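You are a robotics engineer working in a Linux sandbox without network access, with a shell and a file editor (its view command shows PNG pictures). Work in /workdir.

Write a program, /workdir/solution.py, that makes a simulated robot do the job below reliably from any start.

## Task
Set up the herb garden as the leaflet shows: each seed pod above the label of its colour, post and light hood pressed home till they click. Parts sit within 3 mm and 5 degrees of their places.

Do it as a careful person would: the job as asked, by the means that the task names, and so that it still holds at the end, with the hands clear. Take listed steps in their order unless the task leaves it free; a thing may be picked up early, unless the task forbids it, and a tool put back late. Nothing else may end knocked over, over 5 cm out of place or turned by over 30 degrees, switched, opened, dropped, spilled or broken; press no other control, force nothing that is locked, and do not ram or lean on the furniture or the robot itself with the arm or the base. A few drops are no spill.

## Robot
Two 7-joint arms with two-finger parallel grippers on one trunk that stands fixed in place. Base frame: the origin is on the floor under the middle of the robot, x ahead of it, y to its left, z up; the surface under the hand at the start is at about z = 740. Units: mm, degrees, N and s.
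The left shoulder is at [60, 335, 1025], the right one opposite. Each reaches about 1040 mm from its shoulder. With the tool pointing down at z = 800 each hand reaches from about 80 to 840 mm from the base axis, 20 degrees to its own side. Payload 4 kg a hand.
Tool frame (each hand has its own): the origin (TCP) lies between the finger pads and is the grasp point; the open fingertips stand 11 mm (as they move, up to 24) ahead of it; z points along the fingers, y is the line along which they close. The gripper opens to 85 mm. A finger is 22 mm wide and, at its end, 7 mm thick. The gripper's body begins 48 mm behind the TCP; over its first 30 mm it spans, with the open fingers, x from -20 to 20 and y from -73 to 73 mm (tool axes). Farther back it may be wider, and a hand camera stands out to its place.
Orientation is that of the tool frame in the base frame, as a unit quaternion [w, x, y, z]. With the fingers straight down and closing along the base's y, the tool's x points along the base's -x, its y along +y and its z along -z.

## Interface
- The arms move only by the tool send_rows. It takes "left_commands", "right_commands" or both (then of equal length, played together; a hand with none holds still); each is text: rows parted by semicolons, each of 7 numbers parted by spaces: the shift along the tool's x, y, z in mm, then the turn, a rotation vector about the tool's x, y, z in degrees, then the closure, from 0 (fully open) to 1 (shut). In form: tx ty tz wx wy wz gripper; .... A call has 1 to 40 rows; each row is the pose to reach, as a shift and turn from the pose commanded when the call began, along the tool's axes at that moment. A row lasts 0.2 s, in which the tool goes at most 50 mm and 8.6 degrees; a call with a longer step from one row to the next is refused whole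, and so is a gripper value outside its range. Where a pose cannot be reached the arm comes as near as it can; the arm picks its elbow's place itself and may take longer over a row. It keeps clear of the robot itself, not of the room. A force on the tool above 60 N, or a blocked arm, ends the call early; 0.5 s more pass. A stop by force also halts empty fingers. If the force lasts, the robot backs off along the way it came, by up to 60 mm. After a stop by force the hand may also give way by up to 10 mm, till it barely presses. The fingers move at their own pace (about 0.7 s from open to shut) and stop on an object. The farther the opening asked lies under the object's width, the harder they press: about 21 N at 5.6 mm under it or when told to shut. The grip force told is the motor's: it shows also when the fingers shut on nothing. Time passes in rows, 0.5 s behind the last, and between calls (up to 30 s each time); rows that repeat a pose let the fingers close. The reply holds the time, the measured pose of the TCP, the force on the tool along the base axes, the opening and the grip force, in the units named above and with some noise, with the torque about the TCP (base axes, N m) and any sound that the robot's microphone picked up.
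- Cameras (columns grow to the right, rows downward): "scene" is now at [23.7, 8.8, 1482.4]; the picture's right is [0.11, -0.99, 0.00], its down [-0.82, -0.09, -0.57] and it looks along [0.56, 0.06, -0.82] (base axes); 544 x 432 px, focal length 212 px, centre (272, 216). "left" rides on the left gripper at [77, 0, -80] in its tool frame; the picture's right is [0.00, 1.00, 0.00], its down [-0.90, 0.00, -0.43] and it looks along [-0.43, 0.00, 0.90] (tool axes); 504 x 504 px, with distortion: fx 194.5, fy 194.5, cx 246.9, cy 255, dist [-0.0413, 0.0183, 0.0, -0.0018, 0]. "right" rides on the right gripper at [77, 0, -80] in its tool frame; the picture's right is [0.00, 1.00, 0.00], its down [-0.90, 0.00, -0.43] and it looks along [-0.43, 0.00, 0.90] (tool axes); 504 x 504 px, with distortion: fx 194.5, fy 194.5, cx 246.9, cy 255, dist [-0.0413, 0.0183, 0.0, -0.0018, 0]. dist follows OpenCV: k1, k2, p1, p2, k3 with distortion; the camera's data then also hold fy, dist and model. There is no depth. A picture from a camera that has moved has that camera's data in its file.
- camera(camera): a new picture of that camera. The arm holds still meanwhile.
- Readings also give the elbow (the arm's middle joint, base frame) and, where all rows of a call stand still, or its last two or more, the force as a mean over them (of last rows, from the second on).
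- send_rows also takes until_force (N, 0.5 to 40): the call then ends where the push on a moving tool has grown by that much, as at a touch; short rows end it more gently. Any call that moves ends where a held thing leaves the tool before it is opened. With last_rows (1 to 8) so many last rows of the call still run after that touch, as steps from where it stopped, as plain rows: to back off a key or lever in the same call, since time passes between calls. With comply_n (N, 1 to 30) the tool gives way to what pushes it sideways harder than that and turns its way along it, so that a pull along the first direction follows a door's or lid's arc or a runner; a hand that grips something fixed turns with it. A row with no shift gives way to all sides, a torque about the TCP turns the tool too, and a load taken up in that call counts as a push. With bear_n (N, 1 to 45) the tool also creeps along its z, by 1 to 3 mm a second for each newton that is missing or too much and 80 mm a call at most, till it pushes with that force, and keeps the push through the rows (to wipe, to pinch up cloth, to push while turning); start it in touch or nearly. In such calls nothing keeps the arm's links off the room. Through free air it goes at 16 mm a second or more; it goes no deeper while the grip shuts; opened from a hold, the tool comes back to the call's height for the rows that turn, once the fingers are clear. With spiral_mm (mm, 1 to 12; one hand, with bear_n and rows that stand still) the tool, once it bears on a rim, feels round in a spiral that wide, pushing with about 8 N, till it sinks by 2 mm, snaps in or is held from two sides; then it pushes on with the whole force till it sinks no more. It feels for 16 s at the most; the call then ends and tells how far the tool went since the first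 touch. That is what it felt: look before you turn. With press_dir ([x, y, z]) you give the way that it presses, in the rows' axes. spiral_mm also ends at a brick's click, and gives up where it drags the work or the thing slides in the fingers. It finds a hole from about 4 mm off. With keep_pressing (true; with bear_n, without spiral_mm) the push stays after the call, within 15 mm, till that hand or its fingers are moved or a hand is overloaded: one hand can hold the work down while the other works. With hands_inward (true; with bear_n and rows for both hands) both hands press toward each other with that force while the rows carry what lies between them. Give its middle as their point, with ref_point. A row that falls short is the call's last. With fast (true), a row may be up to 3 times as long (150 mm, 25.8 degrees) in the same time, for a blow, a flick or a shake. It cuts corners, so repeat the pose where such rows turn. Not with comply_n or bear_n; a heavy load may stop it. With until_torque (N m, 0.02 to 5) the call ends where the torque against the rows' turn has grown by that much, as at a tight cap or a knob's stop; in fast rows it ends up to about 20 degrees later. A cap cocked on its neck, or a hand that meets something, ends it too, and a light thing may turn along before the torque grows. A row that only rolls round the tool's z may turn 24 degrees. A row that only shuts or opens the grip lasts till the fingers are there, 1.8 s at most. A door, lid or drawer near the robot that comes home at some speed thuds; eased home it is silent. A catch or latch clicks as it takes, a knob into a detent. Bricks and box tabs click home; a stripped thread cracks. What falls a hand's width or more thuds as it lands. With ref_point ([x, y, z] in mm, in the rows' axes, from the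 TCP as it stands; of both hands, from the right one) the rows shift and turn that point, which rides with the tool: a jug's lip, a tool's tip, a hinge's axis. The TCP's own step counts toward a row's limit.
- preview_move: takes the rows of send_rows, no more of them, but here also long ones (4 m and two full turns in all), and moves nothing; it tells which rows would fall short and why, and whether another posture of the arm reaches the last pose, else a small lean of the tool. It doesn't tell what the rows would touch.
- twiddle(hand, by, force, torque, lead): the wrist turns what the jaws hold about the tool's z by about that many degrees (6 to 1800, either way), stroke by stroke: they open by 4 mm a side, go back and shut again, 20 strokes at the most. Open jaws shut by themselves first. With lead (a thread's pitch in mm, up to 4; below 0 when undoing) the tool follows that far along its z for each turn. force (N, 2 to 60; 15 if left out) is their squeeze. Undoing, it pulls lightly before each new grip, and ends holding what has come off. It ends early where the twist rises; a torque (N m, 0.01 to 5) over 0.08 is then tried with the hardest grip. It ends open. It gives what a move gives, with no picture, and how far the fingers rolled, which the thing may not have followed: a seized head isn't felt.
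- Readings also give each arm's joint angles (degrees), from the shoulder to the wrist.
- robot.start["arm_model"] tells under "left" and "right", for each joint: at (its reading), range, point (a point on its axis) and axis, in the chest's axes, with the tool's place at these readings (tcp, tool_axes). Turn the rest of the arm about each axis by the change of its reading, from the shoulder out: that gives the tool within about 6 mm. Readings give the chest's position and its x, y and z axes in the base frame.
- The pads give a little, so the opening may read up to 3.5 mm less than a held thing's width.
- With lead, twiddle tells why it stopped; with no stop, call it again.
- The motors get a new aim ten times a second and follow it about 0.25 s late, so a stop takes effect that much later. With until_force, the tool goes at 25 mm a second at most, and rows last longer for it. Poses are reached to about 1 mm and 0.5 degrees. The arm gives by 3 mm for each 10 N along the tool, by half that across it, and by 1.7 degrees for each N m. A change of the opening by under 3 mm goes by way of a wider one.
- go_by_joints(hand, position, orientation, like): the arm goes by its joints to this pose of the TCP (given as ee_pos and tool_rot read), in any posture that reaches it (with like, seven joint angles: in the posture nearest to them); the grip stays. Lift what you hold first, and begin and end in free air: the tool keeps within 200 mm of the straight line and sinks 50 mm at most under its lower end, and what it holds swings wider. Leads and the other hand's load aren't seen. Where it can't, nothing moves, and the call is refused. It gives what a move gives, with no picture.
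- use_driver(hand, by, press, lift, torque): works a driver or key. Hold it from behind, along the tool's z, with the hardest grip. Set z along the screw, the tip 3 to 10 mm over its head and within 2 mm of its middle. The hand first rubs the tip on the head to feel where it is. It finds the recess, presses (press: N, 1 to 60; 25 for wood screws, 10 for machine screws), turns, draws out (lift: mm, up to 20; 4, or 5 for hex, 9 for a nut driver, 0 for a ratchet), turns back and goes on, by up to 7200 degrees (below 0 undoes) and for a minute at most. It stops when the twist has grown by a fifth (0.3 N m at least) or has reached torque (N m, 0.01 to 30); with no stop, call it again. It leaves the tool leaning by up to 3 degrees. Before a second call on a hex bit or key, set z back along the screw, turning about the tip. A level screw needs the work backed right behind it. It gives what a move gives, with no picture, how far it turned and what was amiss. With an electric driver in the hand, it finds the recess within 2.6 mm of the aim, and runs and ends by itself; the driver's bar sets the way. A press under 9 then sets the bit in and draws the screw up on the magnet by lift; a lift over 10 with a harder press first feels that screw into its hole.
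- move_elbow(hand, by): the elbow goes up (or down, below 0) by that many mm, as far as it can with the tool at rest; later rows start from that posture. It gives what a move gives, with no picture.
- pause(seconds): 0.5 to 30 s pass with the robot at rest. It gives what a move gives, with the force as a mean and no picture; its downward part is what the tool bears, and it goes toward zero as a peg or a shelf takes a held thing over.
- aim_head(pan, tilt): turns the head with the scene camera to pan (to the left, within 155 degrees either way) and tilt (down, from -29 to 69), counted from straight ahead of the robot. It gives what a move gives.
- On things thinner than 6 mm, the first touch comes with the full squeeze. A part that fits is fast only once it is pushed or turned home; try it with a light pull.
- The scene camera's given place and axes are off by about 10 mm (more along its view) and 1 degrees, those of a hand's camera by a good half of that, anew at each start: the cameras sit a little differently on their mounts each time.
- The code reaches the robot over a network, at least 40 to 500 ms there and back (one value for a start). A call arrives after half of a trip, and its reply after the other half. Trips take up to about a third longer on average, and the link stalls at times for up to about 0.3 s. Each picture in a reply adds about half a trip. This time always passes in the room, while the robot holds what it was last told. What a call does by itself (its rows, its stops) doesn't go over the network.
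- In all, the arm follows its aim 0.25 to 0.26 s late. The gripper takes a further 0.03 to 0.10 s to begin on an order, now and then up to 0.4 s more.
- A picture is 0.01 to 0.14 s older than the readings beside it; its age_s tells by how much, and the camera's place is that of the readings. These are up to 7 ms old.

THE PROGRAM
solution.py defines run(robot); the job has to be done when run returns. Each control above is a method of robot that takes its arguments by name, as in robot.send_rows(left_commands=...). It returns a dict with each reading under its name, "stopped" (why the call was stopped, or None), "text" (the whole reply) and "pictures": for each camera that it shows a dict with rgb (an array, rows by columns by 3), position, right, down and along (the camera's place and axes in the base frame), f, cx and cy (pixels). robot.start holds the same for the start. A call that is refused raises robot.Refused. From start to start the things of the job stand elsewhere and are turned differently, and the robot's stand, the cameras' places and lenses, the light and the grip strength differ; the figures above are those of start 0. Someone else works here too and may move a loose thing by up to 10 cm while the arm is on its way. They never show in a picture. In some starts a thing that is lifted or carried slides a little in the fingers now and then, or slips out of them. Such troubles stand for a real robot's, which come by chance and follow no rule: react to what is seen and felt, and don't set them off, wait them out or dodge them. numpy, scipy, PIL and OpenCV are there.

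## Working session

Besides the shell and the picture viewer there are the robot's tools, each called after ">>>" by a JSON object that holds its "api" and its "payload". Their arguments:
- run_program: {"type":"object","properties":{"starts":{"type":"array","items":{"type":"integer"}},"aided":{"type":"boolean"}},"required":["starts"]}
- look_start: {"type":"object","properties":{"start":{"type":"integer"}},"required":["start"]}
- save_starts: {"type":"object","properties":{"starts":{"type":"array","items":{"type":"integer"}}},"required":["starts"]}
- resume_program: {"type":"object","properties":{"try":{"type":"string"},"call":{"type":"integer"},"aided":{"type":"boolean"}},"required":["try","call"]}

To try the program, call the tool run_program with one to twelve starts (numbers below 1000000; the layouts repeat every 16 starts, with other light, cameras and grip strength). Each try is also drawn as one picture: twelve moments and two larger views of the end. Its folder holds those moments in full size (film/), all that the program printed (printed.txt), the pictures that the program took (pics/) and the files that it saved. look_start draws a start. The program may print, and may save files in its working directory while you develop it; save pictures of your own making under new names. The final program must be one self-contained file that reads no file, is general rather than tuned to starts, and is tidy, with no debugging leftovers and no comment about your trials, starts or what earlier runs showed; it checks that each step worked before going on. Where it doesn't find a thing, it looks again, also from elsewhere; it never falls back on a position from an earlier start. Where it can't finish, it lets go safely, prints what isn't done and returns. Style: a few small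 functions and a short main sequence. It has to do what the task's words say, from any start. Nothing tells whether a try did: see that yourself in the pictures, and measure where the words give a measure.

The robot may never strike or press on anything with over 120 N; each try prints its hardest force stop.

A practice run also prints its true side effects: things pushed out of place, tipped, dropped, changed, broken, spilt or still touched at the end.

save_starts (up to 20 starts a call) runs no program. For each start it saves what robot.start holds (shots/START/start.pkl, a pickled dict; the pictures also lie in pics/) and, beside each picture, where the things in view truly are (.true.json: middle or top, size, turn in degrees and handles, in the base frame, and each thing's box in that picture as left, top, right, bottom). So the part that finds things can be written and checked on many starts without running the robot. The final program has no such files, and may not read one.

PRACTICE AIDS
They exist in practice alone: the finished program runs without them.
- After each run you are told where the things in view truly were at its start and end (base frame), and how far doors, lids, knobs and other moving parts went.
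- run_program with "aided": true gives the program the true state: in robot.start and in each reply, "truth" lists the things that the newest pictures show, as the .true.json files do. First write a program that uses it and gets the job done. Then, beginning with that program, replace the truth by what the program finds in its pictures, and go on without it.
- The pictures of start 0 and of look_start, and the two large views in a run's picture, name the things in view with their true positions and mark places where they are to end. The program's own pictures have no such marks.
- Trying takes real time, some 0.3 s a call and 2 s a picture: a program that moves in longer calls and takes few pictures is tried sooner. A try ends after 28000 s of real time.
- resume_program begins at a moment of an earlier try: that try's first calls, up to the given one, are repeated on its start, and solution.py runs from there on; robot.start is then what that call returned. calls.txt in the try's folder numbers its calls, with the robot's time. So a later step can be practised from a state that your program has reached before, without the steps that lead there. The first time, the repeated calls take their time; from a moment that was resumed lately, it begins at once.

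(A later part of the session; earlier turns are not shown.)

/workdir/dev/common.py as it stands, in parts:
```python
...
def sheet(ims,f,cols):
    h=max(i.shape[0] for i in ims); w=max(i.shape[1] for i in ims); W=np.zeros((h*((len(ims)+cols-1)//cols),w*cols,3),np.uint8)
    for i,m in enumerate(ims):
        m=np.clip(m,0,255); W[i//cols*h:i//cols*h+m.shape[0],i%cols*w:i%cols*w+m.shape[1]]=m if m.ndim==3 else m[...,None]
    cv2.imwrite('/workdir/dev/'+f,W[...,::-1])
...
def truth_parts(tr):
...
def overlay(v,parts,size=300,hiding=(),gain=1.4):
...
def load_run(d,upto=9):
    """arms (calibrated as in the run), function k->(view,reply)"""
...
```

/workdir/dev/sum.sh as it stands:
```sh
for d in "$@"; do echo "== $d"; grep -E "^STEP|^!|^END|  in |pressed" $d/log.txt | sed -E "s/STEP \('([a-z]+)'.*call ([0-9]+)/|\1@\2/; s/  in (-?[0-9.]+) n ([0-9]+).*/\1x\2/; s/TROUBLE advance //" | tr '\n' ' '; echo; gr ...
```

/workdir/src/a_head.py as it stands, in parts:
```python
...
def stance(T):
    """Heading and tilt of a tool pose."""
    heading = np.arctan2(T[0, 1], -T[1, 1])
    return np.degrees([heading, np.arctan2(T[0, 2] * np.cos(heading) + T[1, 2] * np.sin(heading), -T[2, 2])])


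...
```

```bash
cd /workdir; sed -i 's/| tr /| sed -E "s,\\.0,,g; s,[],,g" | tr /' dev/sum.sh; sed -i 's/; s,\[\],,g//' dev/sum.sh; sh dev/sum.sh runs/018*
```

```text
== runs/018_start68
|deck@23 -0x1 |pot@41 ! DROP at [423. 232. 858.] call 52 ! tilted [('net pot', [373, 223, 759], -102, 83)] found [('pot', [373, 222, 760], 81)] missing {} |pot@73 ! aside pot call 73 ! the arm found no way there call 79 ! tilted [('net pot', [373, 223, 759], -102, 83)] found [('pot', [373, 223, 760], 81)] missing {} |pot@98 ! aside pot call 98 ! the arm found no way there call 104 ! tilted [('net pot', [373, 223, 759], -102, 83)] found [('pot', [373, 223, 760], 81)] missing {} |pot@123 ! aside pot call 123 ! the arm found no way there call 129 ! tilted [('net pot', [373, 223, 759], -102, 83)] found [('pot', [373, 222, 760], 81)] missing {} |pot@148 ! aside pot call 148 ! the arm found no way there call 154 ! tilted [('net pot', [373, 223, 759], -102, 83)] found [('pot', [373, 223, 760], 81)] missing {} |pot@173 ! aside pot call 173 ! the arm found no way there call 179 ! tilted [('net pot', [373, 223, 759], -102, 83)] found [('pot', [373, 223, 760], 81)] missing {} END 199 607.2 cpu 269 
Not done (None): pot, pot, pot, pot, green, blue, red, yellow, dome, dome, dome, dome, post, hood
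== runs/018_start69
|deck@20 0.2x1 |pot@36 4.1x2 |pot@56 5.9x1 |pot@73 ! DROP at [481.  51. 896.] call 83 ! tilted [('net pot', [441, 79, 759], 49, 83)] found [('pot', [442, 79, 760], 81)] missing {} |pot@104 ! aside pot call 104 |pot@118 4.6x1 |pot@135 6.7x1 |green@153 1.8x1 |blue@170 2x1 |red@187 ! DROP at [655. 106. 851.] call 197 ! tilted [] found [] missing {} |red@218 2.4x1 |yellow@234 3.8x1 |dome@251 ! DROP at [432.   0. 826.] call 261 ! tilted [] found [] missing {} |dome@282 1.7x1 |dome@298 1.4x1 |dome@316 ! DROP at [ 483. -218.  826.] call 326 ! tilted [] found [] missing {} |dome@346 1.3x1 |dome@363 ! DROP at [ 616. -175.  889.] call 373 ! tilted [('ting dome', [639, -214, 764], 85, 116)] found [('dome', [634, -212, 761], 89)] missing {} |dome@393 ! aside dome call 393 |dome@397 ! aside dome call 397 ! the dome can't be gripped where it is call 397 ! tilted [('ting dome', [639, -214, 764], 85, 116)] found [('dome', [634, -212, 761], 89)] missing {} |dome@417 ! aside dome call 417 |dome@421 ! aside dome call 421 ! the dome can't be gripped where it is call 421 ! tilted [('ting dome', [639, -214, 764], 85, 116)] found [('dome', [635, -211, 761], 89)] missing {} |dome@441 ! aside dome call 441 |dome@445 ! aside dome call 445 |dome@459 ! aside dome call 459 ! the fingers did not get round the dome call 465 ! tilted [('ting dome', [457, -227, 764], 3, 115)] found [('dome', [459, -227, 761], 90)] missing {} END 486 1310.4 cpu 220 
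Not done (None): dome, post, hood
== runs/018_start72
|deck@20 -0x1 |pot@37 ! DROP at [581. 179. 836.] call 48 ! tilted [('net pot', [550, 120, 759], -10, 83)] found [('pot', [550, 122, 760], 81)] missing {} |pot@69 ! aside pot call 69 |pot@82 ! aside pot call 82 |pot@96 ! the arm found no way there call 100 ! the arm found no way there call 103 ! the arm found no way there call 106 ! the arm found no way there call 109 ! the arm found no way there call 112 ! the arm found no way there call 115 ! the arm found no way there call 118 ! the arm found no way there call 121 
    ~~~~~~~~~~^^^^^^^^^^^^^^^^^^^^^^^^^^^^^^^^^^^^^^^^^^^^^^^^^^^^^^^^
  File "solution.py", line 365, in swing
    raise Trouble("the arm found no way there") from None
<run_path>.Trouble: the arm found no way there
== runs/018_start74
|deck@20 ! the deck does not go in call 74 ! tilted [] found [] missing {} |deck@94 ! it slipped out of the fingers call 103 ! tilted [] found [] missing {} |deck@123 0.3x3 |pot@146 5.4x3 |pot@170 4.7x1 |pot@187 ! DROP at [376. 222. 851.] call 197 ! tilted [] found [] missing {} |pot@218 5.3x1 |pot@234 ! DROP at [400. -56. 892.] call 244 ! tilted [('net pot', [399, -56, 824], 149, 18)] found [('pot', [401, -56, 832], 179)] missing {} |green@270 ! DROP at [649. 209. 847.] call 280 ! tilted [('net pot', [399, -56, 824], 149, 18)] found [] missing {} |green@301 ! the green is not where it was call 304 ! tilted [('net pot', [399, -56, 824], 149, 18)] found [] missing {} |green@325 2.7x1 |blue@341 ! DROP at [417. 178. 847.] call 351 ! tilted [('net pot', [399, -56, 824], 149, 18)] found [] missing {} |blue@372 2.7x1 |red@388 ! DROP at [543. 117. 922.] call 398 ! tilted [('net pot', [399, -56, 824], 149, 18), (' seed pod', [520, 199, 753], -152, 90)] found [('red', [521, 197, 753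], 89)] missing {} |red@419 ! aside red call 419 |red@432 ! aside red call 432 |red@447 2.8x1 |yellow@465 4.4x1 |dome@483 2.3x1 |dome@501 1.8x1 |dome@518 1.4x1 |dome@535 ! DROP at [ 622. -232.  934.] call 545 ! tilted [] found [] missing {} |dome@565 0.6x1 |post@582 ! DROP at [ 629. -147.  966.] call 591 ! tilted [('lamp post', [624, -243, 749], -158, 90)] found [] missing {} |post@611 ! aside post call 611 ! the post can't be gripped where it is call 611 ! tilted [('lamp post', [624, -243, 749], -158, 90)] found [] missing {} |post@631 ! aside post call 631 ! the post can't be gripped where it is call 631 ! tilted [('lamp post', [624, -243, 749], -158, 90)] found [] missing {'post': 1} |post@657 ! the post is not to be seen call 657 ! tilted [('lamp post', [624, -243, 749], -158, 90)] found [] missing {} |post@676 ! aside post call 676 ! the post is not where it was call 680 ! tilted [('lamp post', [624, -243, 749], -158, 90)] found [] missing {} |post@700 ! aside post call 700 ! the post is not where it was call 704 ! tilted [('lamp post', [624, -243, 749], -158, 90)] found [] missing {'post': 1} END 731 1719.4 cpu 474 
Not done (None): post, hood
== runs/018_start76
|deck@20 0.1x1 |pot@36 7.5x1 |pot@53 4.7x1 |pot@70 ! DROP at [468. 164. 851.] call 80 ! tilted [('net pot', [371, 190, 759], -19, 180)] found [('pot', [372, 190, 758], 179)] missing {} |pot@101 6.4x1 |pot@117 ! aside pot call 117 |pot@131 ! aside pot call 131 |pot@145 ! DROP at [653. 205. 881.] call 155 ! tilted [('net pot', [651, 248, 759], 8, 83)] found [('pot', [652, 247, 760], 81)] missing {} |pot@176 ! aside pot call 176 |pot@189 6.3x1 |green@206 1.6x1 |blue@223 2.8x1 |red@240 ! DROP at [569.  59. 907.] call 250 ! tilted [(' seed pod', [531, 67, 753], -88, 90)] found [('red', [531, 67, 753], 89)] missing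 {} |red@271 ! aside red call 271 |red@286 4.8x1 |yellow@304 ! DROP at [775. 404. 847.] call 314 ! tilted [] found [] missing {} |yellow@335 5x1 |dome@351 1.1x1 |dome@368 ! DROP at [468. 117. 826.] call 378 ! tilted [('ting dome', [407, 77, 758], 141, 180)] found [('dome', [408, 76, 758], 179)] missing {} |dome@399 ! aside dome call 399 |dome@402 ! aside dome call 402 |dome@406 ! aside dome call 406 ! the fingers did not get round the dome call 412 ! tilted [('ting dome', [407, 77, 758], 141, 180)] found [('dome', [408, 76, 758], 179)] missing {} |dome@433 ! aside dome call 433 ! the fingers did not get round the dome call 438 ! tilted [('ting dome', [407, 77, 758], 141, 180)] found [('dome', [408, 76, 758], 179)] missing {} |dome@459 ! aside dome call 459 ! the fingers did not get round the dome call 464 ! tilted [('ting dome', [407, 77, 758], 141, 180)] found [('dome', [408, 76, 758], 179)] missing {} |dome@485 ! aside dome call 485 ! the fingers did not get round the dome call 490 ! tilted [('ting dome', [407, 77, 758], 141, 180)] found [('dome', [408, 77, 758], 179)] missing {} END 512 1390.6 cpu 351 
Not done (None): dome, dome, dome, post, hood
== runs/018_start77
|deck@20 0.2x1 |pot@36 ! DROP at [392.  24. 836.] call 46 ! tilted [] found [] missing {} |pot@67 3.8x1 |pot@83 4.5x1 |pot@100 ! DROP at [532. -55. 907.] call 110 ! tilted [] found [('pot', [534, -38, 834], 0)] missing {} |pot@131 5.6x2 |pot@151 ! DROP at [497.  44. 896.] call 162 ! tilted [] found [('pot', [491, 56, 834], 0)] missing {} |pot@183 6.4x1 |green@200 3.2x1 |blue@218 ! DROP at [533.  42. 916.] call 228 ! tilted [] found [] missing {'blue': 1} |red@252 1x1 |yellow@269 3.4x1 |dome@286 ! DROP at [535. 106. 906.] call 296 ! tilted [('ting dome', [542, 109, 840], -29, 15)] found [] missing {'dome':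 1} |dome@340 ! the dome does not go in call 395 ! tilted [('ting dome', [540, 103, 840], -20, 15)] found [('dome', [600, -7, 835], 89)] missing {} |dome@415 ! aside dome call 415 ! the dome is not where it was call 418 ! tilted [('ting dome', [540, 103, 840], -20, 15)] found [] missing {'dome': 1} |dome@442 ! DROP at [ 579. -151.  901.] call 453 ! tilted [('ting dome', [540, 103, 840], -20, 15), ('ting dome', [586, -179, 761], -82, 90)] found [('dome', [587, -179, 761], 90)] missing {} |dome@473 ! aside dome call 473 |dome@487 1.2x1 |dome@504 ! aside dome call 504 |dome@518 1.3x1 |dome@536 ! DROP at [ 649. -230.  855.] call 547 ! tilted [('ting dome', [540, 103, 840], -20, 15)] found [] missing {} |dome@567 1.3x1 |post@584 ! DROP at [ 696. -183.  966.] call 593 ! tilted [('ting dome', [540, 103, 840], -20, 15)] found [] missing {} |post@613 0.3x1   pressed 0.3 True |hood@630 ! DROP at [581. 328. 818.] call 642 ! tilted [('ting dome', [540, 104, 840], -20, 14)] found [] missing {} |hood@663 0.2x2   pressed 0.2 True END 682 1459.1 cpu 290 
== runs/018_start78
|deck@20 0.2x1 |pot@36 5.1x1 |pot@53 ! DROP at [511. 145. 896.] call 63 ! tilted [('net pot', [431, 134, 759], 157, 180)] found [('pot', [431, 134, 758], 179)] missing {} |pot@84 ! aside pot call 84 ! the fingers did not close on it call 91 ! tilted [('net pot', [437, 138, 759], 160, 180)] found [('pot', [437, 139, 758], 179)] missing {} |pot@112 ! aside pot call 112 |pot@125 ! aside pot call 125 ! the pot is not where it was call 129 ! tilted [('net pot', [686, 158, 759], 179, 83)] found [('pot', [686, 159, 760], 81)] missing {} |pot@150 ! aside pot call 150 |pot@163 3.9x1 |pot@182 ! DROP at [548. 291. 866.] call 192 ! tilted [('net pot', [507, 341, 759], -68, 83)] found [('pot', [507, 341, 760], 81)] missing {} |pot@213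 ! aside pot call 213 |pot@226 4.5x1 |pot@243 5.2x1 |green@260 ! DROP at [434. 176. 847.] call 270 ! tilted [] found [] missing {} |green@291 1x1 |blue@307 ! DROP at [720. 296. 847.] call 317 ! tilted [] found [] missing {} |blue@338 2.7x1 |red@354 1.5x1 |yellow@371 ! DROP at [639. 120. 971.] call 381 ! tilted [(' seed pod', [677, 155, 753], 138, 90)] found [('yellow', [677, 156, 753], 89)] missing {} |yellow@402 ! aside yellow call 402 ! the hand met something on its way call 411 ! tilted [(' seed pod', [312, 400, 1010], 97, 79), (' seed pod', [338, 400, 753], 95, 90)] found [('yellow', [338, 400, 753], 89)] missing {} |yellow@432 ! aside yellow call 432 ! the hand met something on its way call 441 ! tilted [(' seed pod', [314, 400, 1007], 121, 69), (' seed pod', [341, 401, 753], 97, 90)] found [('yellow', [341, 402, 753], 89)] missing {} |yellow@462 ! aside yellow call 462 ! the hand met something on its way call 471 ! tilted [(' seed pod', [314, 400, 1007], 104, 69), (' seed pod', [341, 400, 753], 90, 90)] found [('yellow', [341, 400, 753], 89)] missing {} |yellow@492 ! aside yellow call 492 ! the hand met something on its way call 501 ! tilted [(' seed pod', [316, 399, 1005], 102, 60), (' seed pod', [360, 414, 753], 111, 90)] found [('yellow', [360, 414, 753], 89)] missing {} |yellow@522 ! aside yellow call 522 ! the hand met something on its way call 531 ! tilted [(' seed pod', [315, 400, 1007], 95, 70), (' seed pod', [314, 400, 1007], 95, 70), (' seed pod', [339, 393, 753], 68, 90)] found [('yellow', [340, 393, 753], 89)] missing {} END 553 1493.9 cpu 459 
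Not done (None): yellow, dome, dome, dome, dome, post, hood
== runs/018_start79
|deck@20 ! the garden is not where it was call 38 ! tilted [] found [] missing {} |deck@59 0.2x1 |pot@75 3.5x1 |pot@93 ! DROP at [ 440. -143.  907.] call 104 ! tilted [('net pot', [442, -138, 826], -51, 44)] found [('pot', [448, -127, 833], 0)] missing {} |pot@125 ! the fingers did not close on it call 133 ! tilted [('net pot', [437, -133, 826], -38, 44)] found [] missing {} |pot@153 ! the pot does not go in call 206 ! tilted [('net pot', [438, -133, 825], -43, 43)] found [('pot', [440, -126, 832], 179)] missing {} |pot@227 ! aside pot call 227 ! the pot is not where it was call 230 ! tilted [('net pot', [438, -133, 825], -43, 43)] found [('pot', [442, -121, 833], 0)] missing {} |pot@251 ! the fingers did not close on it call 259 ! tilted [('net pot', [435, -129, 825], -41, 42)] found [] missing {} |pot@279 ! the pot does not go in call 332 ! tilted [('net pot', [435, -129, 825], -45, 39)] found [('pot', [438, -123, 832], 179)] missing {} END 354 933 cpu 348 
Not done (None): pot, pot, pot, green, blue, red, yellow, dome, dome, dome, dome, post, hood
```

```bash
cd /workdir
sed -n 6,28p runs/018_start74/log.txt | cut -c1-120; awk '$1>=28 && $1<=66' runs/018_start74/spy.txt | grep stopped | cut -c1-95;  echo; sed -n 6,14p runs/018_start79/log.txt | cut -c1-120; grep -h "find_garden_again tank" runs/01[378]*/log.txt | awk '{print $4}' | tr -d '[]' | sort -n | head -20 | tr '\n' ' '
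```

```text
  plan 0.52 right [712.   9.] [44. 20.] [ 3. 20.] w 22
    24 measure deck [0.91] d [-0.8  1.4  0. ] -0.1 err [ 0.1  0.   0.1 -0.3  0. ]
    26 measure deck [0.76] d [0.4 0.2 0.1] 0.1 err [ 0.5  0.3  0.1 -0.2  0. ]
    28 measure deck [0.79] d [ 0.3 -0.3  0.1] -0.0 err [ 0.8 -0.   0.2 -0.2  0. ]
    31 find_garden_again tank [0.92] d [ 0.8 -0.  -0. ] -0.2 err [ 1.1 -1.5 -0.  -0.6  0. ]
    33 find_garden_again tank [0.89] d [ 0.3 -0.1  0. ] 0.1 err [ 1.4 -1.6  0.  -0.5  0. ]
    36 find_garden_again tank [0.92] d [ 0.3 -0.4 -0. ] -0.1 err [ 1.7 -2.  -0.  -0.6  0. ]
    39 find_garden_again tank [0.87] d [ 0.3 -0.3 -0. ] -0.2 err [ 0.9 -1.4 -0.  -0.7  0. ]
    42 find_garden_again tank [0.92] d [0.4 0.1 0. ] 0.0 err [ 1.3 -2.3  0.  -0.7  0. ]
    45 find_garden_again tank [0.88] d [ 0.  -0.9  0. ] -0.1 err [ 1.4 -2.2  0.   0.2  0. ]
    48 find_garden_again tank [0.89] d [ 0.2 -0.2 -0. ] 0.1 err [ 1.6 -1.4 -0.   0.3  0. ]
    51 find_garden_again tank [0.88] d [ 0.2  0.1 -0. ] -0.1 err [ 1.8 -1.4 -0.   0.2  0. ]
    54 find_garden_again tank [0.89] d [ 0.  -1.5  0. ] 0.3 err [ 0.8 -1.9  0.  -0.5  0. ]
    57 find_garden_again tank [0.91] d [-0.   0.1 -0. ] -0.0 err [ 0.8 -1.8 -0.  -0.5  0. ]
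    60 find_garden_again tank [0.9] d [ 0.3  0.2 -0. ] -0.3 err [ 1.1 -1.6 -0.  -0.8  0. ]
    63 find_garden_again tank [0.87] d [0.8 0.5 0. ] 0.2 err [ 0.9 -2.1  0.  -0.6  0. ]
    66 find_garden_again tank [0.85] d [-1.1 -0.8 -0. ] -0.1 err [ 0.8 -1.9 -0.  -0.7  0. ]
! TROUBLE advance the deck does not go in call 74
    94 find_garden tank [0.74] d [-1.  -0.2 -0. ] 0.1 err [-0.2 -2.  -0.  -0.6  0. ]
! tilted [] found [] missing {}
survey 94 ('green', 'blue', 'red', 'yellow') [474.5  21.1] -133 [('deck', 712, 9, 745, 0), ('hood', 595, 429, 752, 0), (
STEP ('deck', 0, 0) call 94
  plan 0.52 right [712.   9.] [44. 20.] [ 2. 20.] w 22
34 send insert 96.5 right [469.4, 25.7, 851.9] w 21.8 F [-0.9, 0.2, 0.1] [68, 38, 29, 101, -6, 
37 send insert 100.4 right [469.0, 25.0, 847.1] w 21.8 F [-1.0, 0.1, 0.2] [68, 38, 29, 101, -6,
40 send insert 103.8 right [470.0, 26.1, 852.0] w 21.8 F [-0.1, 0.8, -0.8] [68, 38, 29, 101, -6
43 send insert 108.0 right [469.2, 23.9, 847.0] w 21.8 F [-0.7, -0.2, -0.8] [68, 38, 28, 101, -
46 send insert 111.3 right [470.2, 23.7, 852.0] w 21.8 F [-0.8, 0.5, 0.5] [68, 38, 29, 101, -6,
49 send insert 115.5 right [469.5, 24.2, 847.1] w 21.8 F [-1.3, -1.2, -0.2] [68, 38, 28, 101, -
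52 send insert 118.8 right [470.3, 22.1, 852.4] w 21.8 F [-0.7, 0.7, -1.4] [68, 37, 29, 101, -6
55 send insert 123.0 right [469.0, 23.5, 847.1] w 21.8 F [0.3, 0.1, -0.8] [68, 38, 28, 102, -6,
58 send insert 126.3 right [469.9, 20.2, 853.0] w 21.8 F [0.4, -0.7, 0.3] [68, 37, 29, 102, -5,
61 send insert 129.8 right [471.6, 23.9, 851.8] w 21.8 F [-0.2, 0.2, -0.8] [67, 38, 28, 101, -6
64 send insert 133.8 right [469.0, 22.8, 848.9] w 21.8 F [0.1, -0.8, -1.2] [68, 38, 28, 101, -6

  plan 0.7 left [715.  57.] [-0. 20.] [-69.  20.] w 22
    23 measure deck [0.9] d [-0.4 -0.   0. ] -0.0 err [ 0.5 -0.5  0.  -0.2  0. ]
    25 measure deck [0.84] d [-0.4  0.1 -0. ] 0.0 err [ 0.1 -0.3  0.  -0.2  0. ]
    27 measure deck [0.85] d [ 0.8 -0.6  0. ] 0.0 err [-0.  -0.9  0.  -0.2  0. ]
    30 find_garden_again tank [0.71] d [-0.3  0.7  0. ] -0.0 err [-0.3  0.1  0.  -0.4  0. ]
    32 find_garden_again tank [0.] d [0. 0. 0.] 0.0 err [-0.3  0.1  0.  -0.4  0. ]
! TROUBLE advance the garden is not where it was call 38
    59 find_garden tank [0.78] d [ 0.2 -0.7 -0. ] 0.0 err [-0.1 -0.7 -0.  -0.4  0. ]
! tilted [] found [] missing {}
0. 0.5 0.56 0.71 0.71 0.73 0.73 0.75 0.78 0.85 0.85 0.87 0.87 0.88 0.88 0.89 0.89 0.89 0.89 0.89 
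```

```bash
cd /workdir/dev; cat > t22.py <<'E'
from common import *
ims=[]
for d,ks in (('018_start74',(30,32)),('018_start79',(30,32)),('017_start67',(56,61))):
    arms,get=load_run('/workdir/runs/'+d); F=sorted(glob.glob(f'/workdir/runs/{d}/c*.pkl'))
    tank=[p for p in truth_parts(get(int(F[0][-7:-4]))[1]['truth']+get(int(F[4][-7:-4]))[1]['truth']) if p.name=='tank'][0]
    for k in ks:
        while not os.path.exists(f'/workdir/runs/{d}/c{k:03d}.pkl'): k+=1
        v,r=get(k); P=truth_parts(r['truth']); dk=[p for p in P if p.name=='deck'][0]; print(d,k,r['where'],stance(v.tool))
        ims.append(overlay(v,[tank],420,hiding=dk.pieces))
sheet(ims,'a.png',3)
E
python3 t22.py
```

```text
018_start74 31 ['g', 'g', 'aim_at'] [ 2.86168384 20.16204379]
018_start74 33 ['g', 'g', 'aim_at'] [ 2.39031923 20.16255287]
018_start79 30 ['g', 'g', 'aim_at'] [-69.70946262  19.96689785]
018_start79 32 ['g', 'g', 'aim_at'] [-69.55238978  19.96209885]
017_start67 56 ['g', 'g', 'aim_at'] [-68.99394459  10.02924242]
017_start67 61 ['g', 'g', 'aim_at'] [-68.829702    10.12046516]
```

View /workdir/dev/a.png

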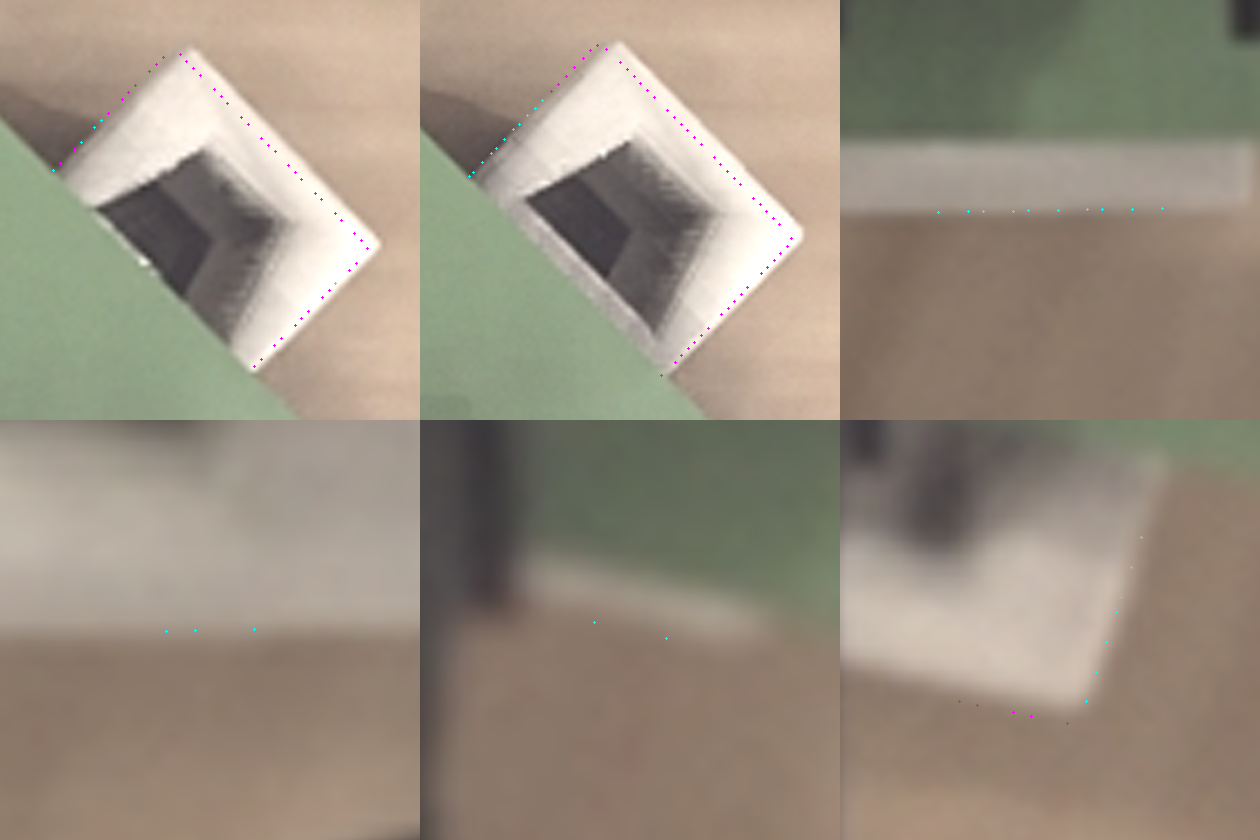

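```bash
cd /workdir; wc -l src/*; cat build.sh
```

```text
Run 013 (vision program, truth only logged): 48 ok, 50 ok (slow), 53/60 hood not done (garden re-measure fails with hood held).
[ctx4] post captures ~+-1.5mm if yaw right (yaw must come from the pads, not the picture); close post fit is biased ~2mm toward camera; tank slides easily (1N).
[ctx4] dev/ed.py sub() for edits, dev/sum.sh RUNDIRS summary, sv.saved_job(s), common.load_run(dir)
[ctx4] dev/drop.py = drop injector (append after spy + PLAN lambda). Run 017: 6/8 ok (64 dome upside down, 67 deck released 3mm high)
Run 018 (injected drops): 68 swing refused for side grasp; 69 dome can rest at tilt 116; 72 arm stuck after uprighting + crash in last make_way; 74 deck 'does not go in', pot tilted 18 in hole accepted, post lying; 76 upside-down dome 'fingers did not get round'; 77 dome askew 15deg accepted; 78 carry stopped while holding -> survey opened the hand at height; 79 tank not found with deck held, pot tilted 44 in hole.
   87 src/a_head.py
  136 src/b_parts.py
  164 src/c_arm.py
  105 src/d_view.py
  114 src/e_fit.py
   62 src/f_find.py
   95 src/g_plan.py
  345 src/h_job.py
   13 src/z_main.py
 1121 total
cd /workdir; cat src/[a-z]_*.py > solution.py; [ "$1" = dev ] && cat dev/spy.py >> solution.py; python3 -c "import ast;ast.parse(open('solution.py').read())"; wc -l solution.py
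```

```bash
cd /workdir; cat src/a_head.py src/b_parts.py src/c_arm.py
```

```text
"""Sets up the herb garden: deck, net pots, seed pods, domes, lamp post, light hood.

Poses are 4 x 4 matrices in the base frame (mm). A part's origin is the middle of its
foot; its x runs along the garden and its y points to the garden's rear (the socket).
"""
from collections import Counter
from dataclasses import dataclass
from functools import cache, cached_property
from itertools import permutations, product

import cv2
import numpy as np
from scipy.ndimage import distance_transform_edt, gaussian_filter1d, map_coordinates, maximum_filter
from scipy.spatial.transform import Rotation

TABLE = 740.0
TRAVEL = 1010.0          # height of the TCP for long moves
UP = np.array([0.0, 0.0, 1.0])
HOLES = (-112.0, -47.0, 47.0, 112.0)
SOCKET = 68.0
TRIES = 16               # for each step
COLOURS = ("green", "blue", "red", "yellow")


class Trouble(Exception):
    """A step did not work; it may be tried again."""


# ---------------------------------------------------------------- geometry

def pose(x=0.0, y=0.0, z=0.0, yaw=0.0, pitch=0.0, roll=0.0):
    (ca, cb, cc), (sa, sb, sc) = (f(np.radians([yaw, pitch, roll])) for f in (np.cos, np.sin))
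    return np.array([[ca * cb, ca * sb * sc - sa * cc, ca * sb * cc + sa * sc, x],
                     [sa * cb, sa * sb * sc + ca * cc, sa * sb * cc - ca * sc, y],
                     [-sb, cb * sc, cb * cc, z],
                     [0.0, 0.0, 0.0, 1.0]])


def tool(point, heading, tilt):
    """The tool with its camera toward `heading` and its fingers swung that way by `tilt`."""
    return pose(*point, heading, -tilt, 180.0)


def stance(T):
    """Heading and tilt of a tool pose."""
    heading = np.arctan2(T[0, 1], -T[1, 1])
    return np.degrees([heading, np.arctan2(T[0, 2] * np.cos(heading) + T[1, 2] * np.sin(heading), -T[2, 2])])


def twist(T):
    """A pose as a shift and a rotation vector."""
    return np.r_[T[:3, 3], Rotation.from_matrix(T[:3, :3]).as_rotvec(degrees=True)]


def untwist(move):
    T = pose(*move[:3])
    T[:3, :3] = Rotation.from_rotvec(move[3:], degrees=True).as_matrix()
    return T


def apply(T, points):
    return np.asarray(points, float) @ T[:3, :3].T + T[:3, 3]


def raised(T, height):
    return pose(z=height) @ T


def yaw_of(T):
    return np.degrees(np.arctan2(T[1, 0], T[0, 0]))


def lean_of(T):
    return np.degrees(np.arccos(np.clip(T[2, 2], -1, 1)))


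def gap(A, B):
    """Level distance between two poses."""
    return np.linalg.norm(A[:2, 3] - B[:2, 3])


def wrap(angle):
    return (angle + 180.0) % 360.0 - 180.0


inv = np.linalg.inv


# ---------------------------------------------------------------- parts

def lathe(*profile, x=0.0):
    """A convex turned piece from (radius, height) pairs."""
    turn = np.arange(32) * np.pi / 16
    return np.array([(x + r * np.cos(a), r * np.sin(a), z) for r, z in profile for a in turn])


def slab(half_x, half_y, radius, low, high, y=0.0):
    """A box with rounded upright edges."""
    ring = lathe((radius, low), (radius, high)) @ pose(yaw=5.6)[:3, :3]
    return ring + np.sign(ring) * [half_x - radius, half_y - radius, 0] + [0, y, 0]


def wedge(*profile):
    """A piece of the post from (inset, height) pairs."""
    return np.array([(side * x, y, z) for inset, z in profile for side in (-1, 1)
                     for x, y in ((13.75 - 1.4 * inset, inset - 9), (8 - 0.7 * inset, 9 - inset))])


@dataclass(eq=False)
class Outline:
    """Convex pieces whose common silhouette shows as an edge in one mix of the colours."""
    mix: str
    pieces: list
    beside: list = ()            # pieces of another colour that hide some of it
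    hole: bool = False


@dataclass
class Kind:
    blocks: list                 # rounded boxes that it fills: x, y, half x, half y, radius, top
    outlines: list
    mark: tuple = ()             # the patch that it is found by: colour, half x, half y, height
    grasps: list = ()            # x, y, heading, width
    grip: float = 0.0            # height of the grip above the foot
    seat: float = 0.0            # height of its foot above the table when it is in place
    lead: float = 0.0            # height above the seat at which it is still free
    slack: float = 0.0           # it is in once it is this near to its seat
    turns: tuple = (0,)          # turns in which it fits
    falls: list = ()             # pitch and roll of the ways it can lie after a fall
    clicks: bool = False         # it is gripped on flat sides and pressed home


@dataclass(eq=False)
class Part:
    name: str
    T: np.ndarray

    @property
    def kind(self):
        return KINDS[self.name]

    @property
    def middle(self):
        return apply(self.T, [0, 0, self.kind.blocks[0][-1] / 2])

    @property
    def pieces(self):
        return [apply(self.T, piece) for line in self.kind.outlines if not line.hole for piece in line.pieces]

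    @property
    def body(self):
        """Points that fill its blocks."""
        spans = [[np.linspace(low, high, int((high - low) / 15) + 2)
                  for low, high in ((x - half_x, x + half_x), (y - half_y, y + half_y), (0, top))]
                 for x, y, half_x, half_y, _, top in self.kind.blocks]
        return apply(self.T, [point for span in spans for point in product(*span)])

    @property
    def foot(self):
        return min(self.T[2, 3], np.vstack(self.pieces)[:, 2].min())

    def bears(self, T):
        """Whether this part of the garden is below a part at T."""
        return T[2, 3] > TABLE + 25 and room([[*T[:2, 3], TABLE + 65]], [self])[0] == 0


def room(points, parts):
    """Distance of each point from the nearest of these parts."""
    nearest = np.full(len(points), 99.0)
    for part in parts:
        local = apply(inv(part.T), points)
        for x, y, half_x, half_y, radius, top in part.kind.blocks:
            side = np.linalg.norm((abs(local[:, :2] - [x, y]) - [half_x - radius, half_y - radius]).clip(0), axis=1)
            above = abs(local[:, 2] - top / 2) - top / 2
            nearest = np.minimum(nearest, np.hypot((side - radius).clip(0), above.clip(0)))
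    return nearest


def pod(colour):
    cap, body = lathe((13.2, 34.7), (12.7, 45), (12, 46.2)), lathe((11, 0), (13.2, 7), (13.2, 35))
    return Kind([(0, 0, 13.5, 13.5, 13.5, 47)], [Outline(colour, [cap]), Outline("dark", [body], [cap])],
                (colour, 12, 12, 42), [(0, 0, 0, 26.5)], 42, 50.5, 43, 12, ANY, [(90, 0), (180, 0)])


# Weights of red, green and blue that give 0 on the table and about 1 on the thing.
MIXES = {"white": (-7, 0, 7), "glass": ((-11, 11, 0), (5, -10, 5)), "deck": (-3, 6, -3), "dark": (-0.5, -0.5, -0.5),
         "green": (-2, 2, 0), "blue": (-1.4, 0, 1.4), "red": (1.7, -1.7, 0), "yellow": (0, 1.9, -1.9),
         "knob": (3, -6, 3)}
# Least and greatest tint of each colour (see View.tint).
TINTS = {"white": ((0.04, 0.08, -0.5), (0.16, 0.25, 9)), "deck": ((0.17, 0.05, -0.7), (0.37, 0.3, 9)),
         "dark": ((-0.03, 0.13, -9), (0.2, 0.45, -0.5)), "green": ((0.37, 0, -9), (9, 0.45, 9)),
         "blue": ((0, 0.5, -9), (9, 9, 9)), "red": ((-9, -9, -9), (-0.33, 0, 9)),
         "yellow": ((-0.25, -9, -9), (0.2, -0.33, 9))}
ANY = tuple(range(0, 360, 15))
CAP, SHAFT = wedge((0, 153.5), (0, 167), (2, 170)), wedge((0, 0), (0, 153.5))
KINDS = {
    "tank": Kind([(0, 0, 150, 50, 11, 70), (0, SOCKET, 22, 18, 2, 70)],
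                 [Outline("white", [slab(150, 50, 11, 0, 70), slab(22, 18, 1, 0, 68, SOCKET)])],
                 ("white", 150, 50, 70)),
    "deck": Kind([(0, 0, 150, 50, 11, 10), (0, 0, 12, 12, 12, 30)],
                 [Outline("deck", [slab(150.4, 50.4, 11, 6, 9.8)]),
                  Outline("knob", [lathe((11.3, 10), (11, 27), (10, 28.5))])]
                 + [Outline("deck", [lathe((17.6, z), x=u) for z in (7, 10)], hole=True) for u in HOLES],
                 ("deck", 150, 50, 10), [(0, 0, heading, 22) for heading in ANY], 24, 64, 14, 1.5, (0, 180)),
    "pot": Kind([(0, 0, 21, 21, 21, 39)],
                [Outline("dark", [lathe((14, 0), (17.2, 3.5), (17.2, 28)), lathe((21.2, 28), (21, 32), (16.7, 38))])],
                ("dark", 19, 19, 26), [(0, 0, 0, 41)], 32, 46.5, 35, 14, ANY, [(81, 0), (180, 0)]),
    **{colour: pod(colour) for colour in COLOURS},
    "dome": Kind([(0, 0, 21, 21, 21, 37)],
                 [Outline("glass", [lathe((21.4, 0), (21.2, 26), (18.6, 32.7), (10, 37))])],
                 ("white", 20, 20, 20), [(0, 0, 0, 42)], 22, 77.5, 28, 4, ANY, [(90, 0), (180, 0)]),
    "post": Kind([(0, 0, 14, 9, 1, 170)], [Outline("dark", [CAP]), Outline("white", [SHAFT], [CAP])],
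                 ("dark", 10, 10, 165),
                 [(0, 0, 0, 18), (0, 0, 180, 18)]
                 + [(-1.5 * side, -4.1, heading + 17.7 * side, 26.2) for side in (-1, 1) for heading in (90, 270)],
                 154, 30, 49, 12, clicks=True),
    "hood": Kind([(0, 0, 130, 25, 5, 24), (0, SOCKET, 22, 19, 1, 24), (0, 40, 14, 20, 1, 24)],
                 [Outline("white", [slab(130, 25, 5, 0.5, 20.7), slab(14, 20, 1, 10, 21, 40),
                                    slab(22, 18.3, 1, 0.5, 22.7, SOCKET)]),
                  Outline("deck", [slab(111, 12, 1, 22.5, 22.6)])],
                 ("deck", 111, 12, 22), [(0, SOCKET, 90, 44), (0, SOCKET, 270, 44)], 13, 184, 25, 8, clicks=True),
    "stand": Kind([(0, 0, 36, 36, 20, 36)], [Outline("red", [lathe((42, 0), (42, 36))])]),
}

# ---------------------------------------------------------------- arms

def fingertip(opening):
    """How far the fingertips stand ahead of the TCP."""
    return np.sqrt(57.15 ** 2 - (opening / 2 - 4.9) ** 2) - 32.05


def finger_pieces(opening):
    """Fingers, their links and the palm as convex pieces in the tool frame."""
    tip, y = fingertip(opening), opening / 2
    cuts = [(tip, 11, y, y + 7), (tip - 7, 11, y, y + 13), (tip - 32, 12, y, y + 13),
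            (tip - 37, 20, y - 2, y + 31), (-62, 20, 6, y / 4 + 63), (-80, 20, 6, y / 4 + 63)]
    rings = [np.array([(x, v, z) for x in (-half, half) for v in (inner, outer)])
             for z, half, inner, outer in cuts]
    pieces = [np.vstack(pair) * [1, side, 1] for pair in zip(rings, rings[1:]) for side in (-1, 1)]
    return pieces + [np.array([(x, v, z) for x in (-28, 28) for v in (-32, 32) for z in (-56, -80)])]


@cache
def hand_points(opening):
    """Points on fingers, camera and wrist, in the tool frame."""
    points = [(a + b) / 2 for piece in finger_pieces(opening) for i, a in enumerate(piece) for b in piece[i:]]
    points += [(x, v, z) for x in (55, 76, 97) for v in (-22, 0, 22) for z in (-62, -84, -105)]
    points += [(47 * np.cos(a), 47 * np.sin(a), z)
               for a in np.arange(14) * np.pi / 7 for z in range(-100, -330, -25)]
    return np.unique(np.round(points), axis=0)


class Arm:
    UPPER, FORE, WRIST = 421.0, 314.4, 309.5

    def __init__(self, robot, side):
        self.robot, self.side = robot, side
        self.sign = 1 if side == "left" else -1
        self.shoulder = np.array([60.0, 335.0 * self.sign, 1025.0])
        self.reading = robot.start
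        self.aim = self.pose
        self.closure = 0.0
        self.held_width = None
        self.clicked = False
        self.camera_fix = np.zeros(6)
        self.wood = None

    def read(self, name):
        return np.array(self.reading[f"{self.side}_{name}"], float)

    @property
    def pose(self):
        T = pose(*self.read("ee_pos"))
        T[:3, :3] = Rotation.from_quat(np.roll(self.read("tool_rot"), -1)).as_matrix()
        return T

    @property
    def opening(self):
        return float(self.read("grip_width"))

    @property
    def give(self):
        """How far the load on the tool keeps it above its aim."""
        return 0.3 * self.read("ft_force")[2]

    def posture(self, T):
        """Joint angles with the elbow up, and the distance from shoulder to wrist."""
        d = T[:3, 3] - self.WRIST * T[:3, 2] - self.shoulder
        span = np.linalg.norm(d)
        a, b, c = self.UPPER, self.FORE, np.clip(span, 120, self.UPPER + self.FORE - 0.5)
        swing = np.degrees(np.arctan2(d[1], d[0]))
        lift = np.degrees(np.arccos(d[2] / span) - np.arccos((a * a + c * c - b * b) / (2 * a * c)))
        bend = np.degrees(np.arccos((c * c - a * a - b * b) / (2 * a * b)))
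        W = pose(yaw=swing, pitch=lift + bend).T[:3, :3] @ T[:3, :3] @ np.diag([-1, -1, 1])
        q5, q6, q7 = np.degrees([np.arctan2(W[1, 2], W[0, 2]), np.arccos(W[2, 2]),
                                 np.arctan2(W[2, 1], -W[2, 0])])
        return np.array([-self.sign * swing, lift, 0, bend, self.sign * q5, q6, self.sign * q7]), span

    def strain(self, T):
        """0 for an easy pose, growing toward the arm's limits, infinite beyond them."""
        q, span = self.posture(T)
        left = np.array([(732 - span) / 40, (140 - q[3]) / 15, (q[5] - 12) / 20, (112 - q[5]) / 15,
                         (120 - abs(q[4])) / 60, (165 - abs(q[6])) / 60, (self.sign * T[1, 3] + 280) / 250])
        return np.inf if left.min() < 0 else np.sum(np.maximum(1 - left, 0) ** 2) + (q[6] / 200) ** 2

    def drawn_in(self, T, distance):
        inward = (self.shoulder - T[:3, 3]) * [1, 1, 0]
        return pose(*inward * distance / np.linalg.norm(inward)) @ T

    def way_up(self, T, clutter=None):
        """From T straight up as far as the arm reaches, then inward to a free place at travelling height."""
        knee, top = T, raised(T, max(TRAVEL - T[2, 3], 0))
        while knee[2, 3] < TRAVEL - 15 and self.posture(knee)[1] < 720:
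            knee = raised(knee, 15)
        for _ in range(20):
            if self.posture(top)[1] < 720 and not (clutter and clutter.room(top[None, :3, 3])[0] < 110):
                break
            top = self.drawn_in(top, 15)
        return [knee, top] if gap(knee, top) > 1 else [top]

    def note(self, reply, aim):
        self.reading, self.aim = reply, aim
        self.clicked |= any(sound in reply["text"].partition("heard")[2] for sound in ("snap", "click"))
        if np.linalg.norm((self.pose - raised(aim, self.give))[:3, 3]) > 5:
            self.aim = raised(self.pose, -self.give)
        if self.held_width and self.opening < self.held_width - 8:
            self.held_width = None
            raise Trouble("it slipped out of the fingers")
        return not reply["stopped"]

    def send(self, rows, **options):
        text = ";".join(" ".join(f"{v:.3f}" for v in (*twist(inv(self.aim) @ T), self.closure)) for T in rows)
        self.reading = self.robot.send_rows(**{f"{self.side}_commands": text}, **options)
        aim = rows[-1]
        if self.reading["stopped"]:
            aim = min(rows, key=lambda T: np.linalg.norm((T - self.pose)[:3, 3]))
            aim = raised(aim, (self.pose - aim)[2, 3] - self.give)
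        return self.note(self.reading, aim)

    def move(self, *way, step=25.0, **options):
        """Moves straight from pose to pose; tells whether the move ran to its end."""
        rows = []
        for start, end in zip([self.aim, *way], way):
            leg = twist(inv(start) @ end)
            count = int(max(np.linalg.norm(leg[:3]) / step, np.linalg.norm(leg[3:]) / 6.5)) + 1
            rows += [start @ untwist(leg * (i + 1) / count) for i in range(count)]
        return all(self.send(rows[i:i + 39] + rows[i:i + 39][-1:], **options) for i in range(0, len(rows), 39))

    def go(self, *way):
        if not self.move(*way):
            raise Trouble("the hand met something on its way")

    def rise(self, clutter):
        if self.pose[2, 3] < TRAVEL - 20:
            self.move(*self.way_up(self.aim, clutter))

    def swing(self, T, splits=2):
        """Goes by the joints to a pose at travelling height."""
        turn = np.roll(Rotation.from_matrix(T[:3, :3]).as_quat(), 1)
        try:
            reply = self.robot.go_by_joints(hand=self.side, position=T[:3, 3].tolist(),
                                            orientation=turn.tolist(), like=self.posture(T)[0].tolist())
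        except self.robot.Refused:
            if not splits:
                raise Trouble("the arm found no way there") from None
            middle = (T[:3, 3] + self.pose[:3, 3]) / 2
            heading = np.degrees(np.arctan2(*(middle - self.shoulder)[1::-1]))
            self.swing(self.way_up(tool(middle, heading, 10))[-1], splits - 1)
            return self.swing(T, splits - 1)
        if not self.note(reply, T):
            raise Trouble("the arm was stopped on its way")

    def open(self, opening):
        self.held_width = None
        self.closure = 1 - opening / 85.0
        self.send([self.aim])

    def shut(self, width):
        self.closure = 1.0
        self.send([self.aim])
        if abs(self.opening - width) > 4:
            self.open(width + 12)
            raise Trouble("the fingers did not close on it")
        self.held_width = self.opening

    def look(self):
        return View(self, self.robot.camera(camera=self.side)["pictures"][self.side])
```

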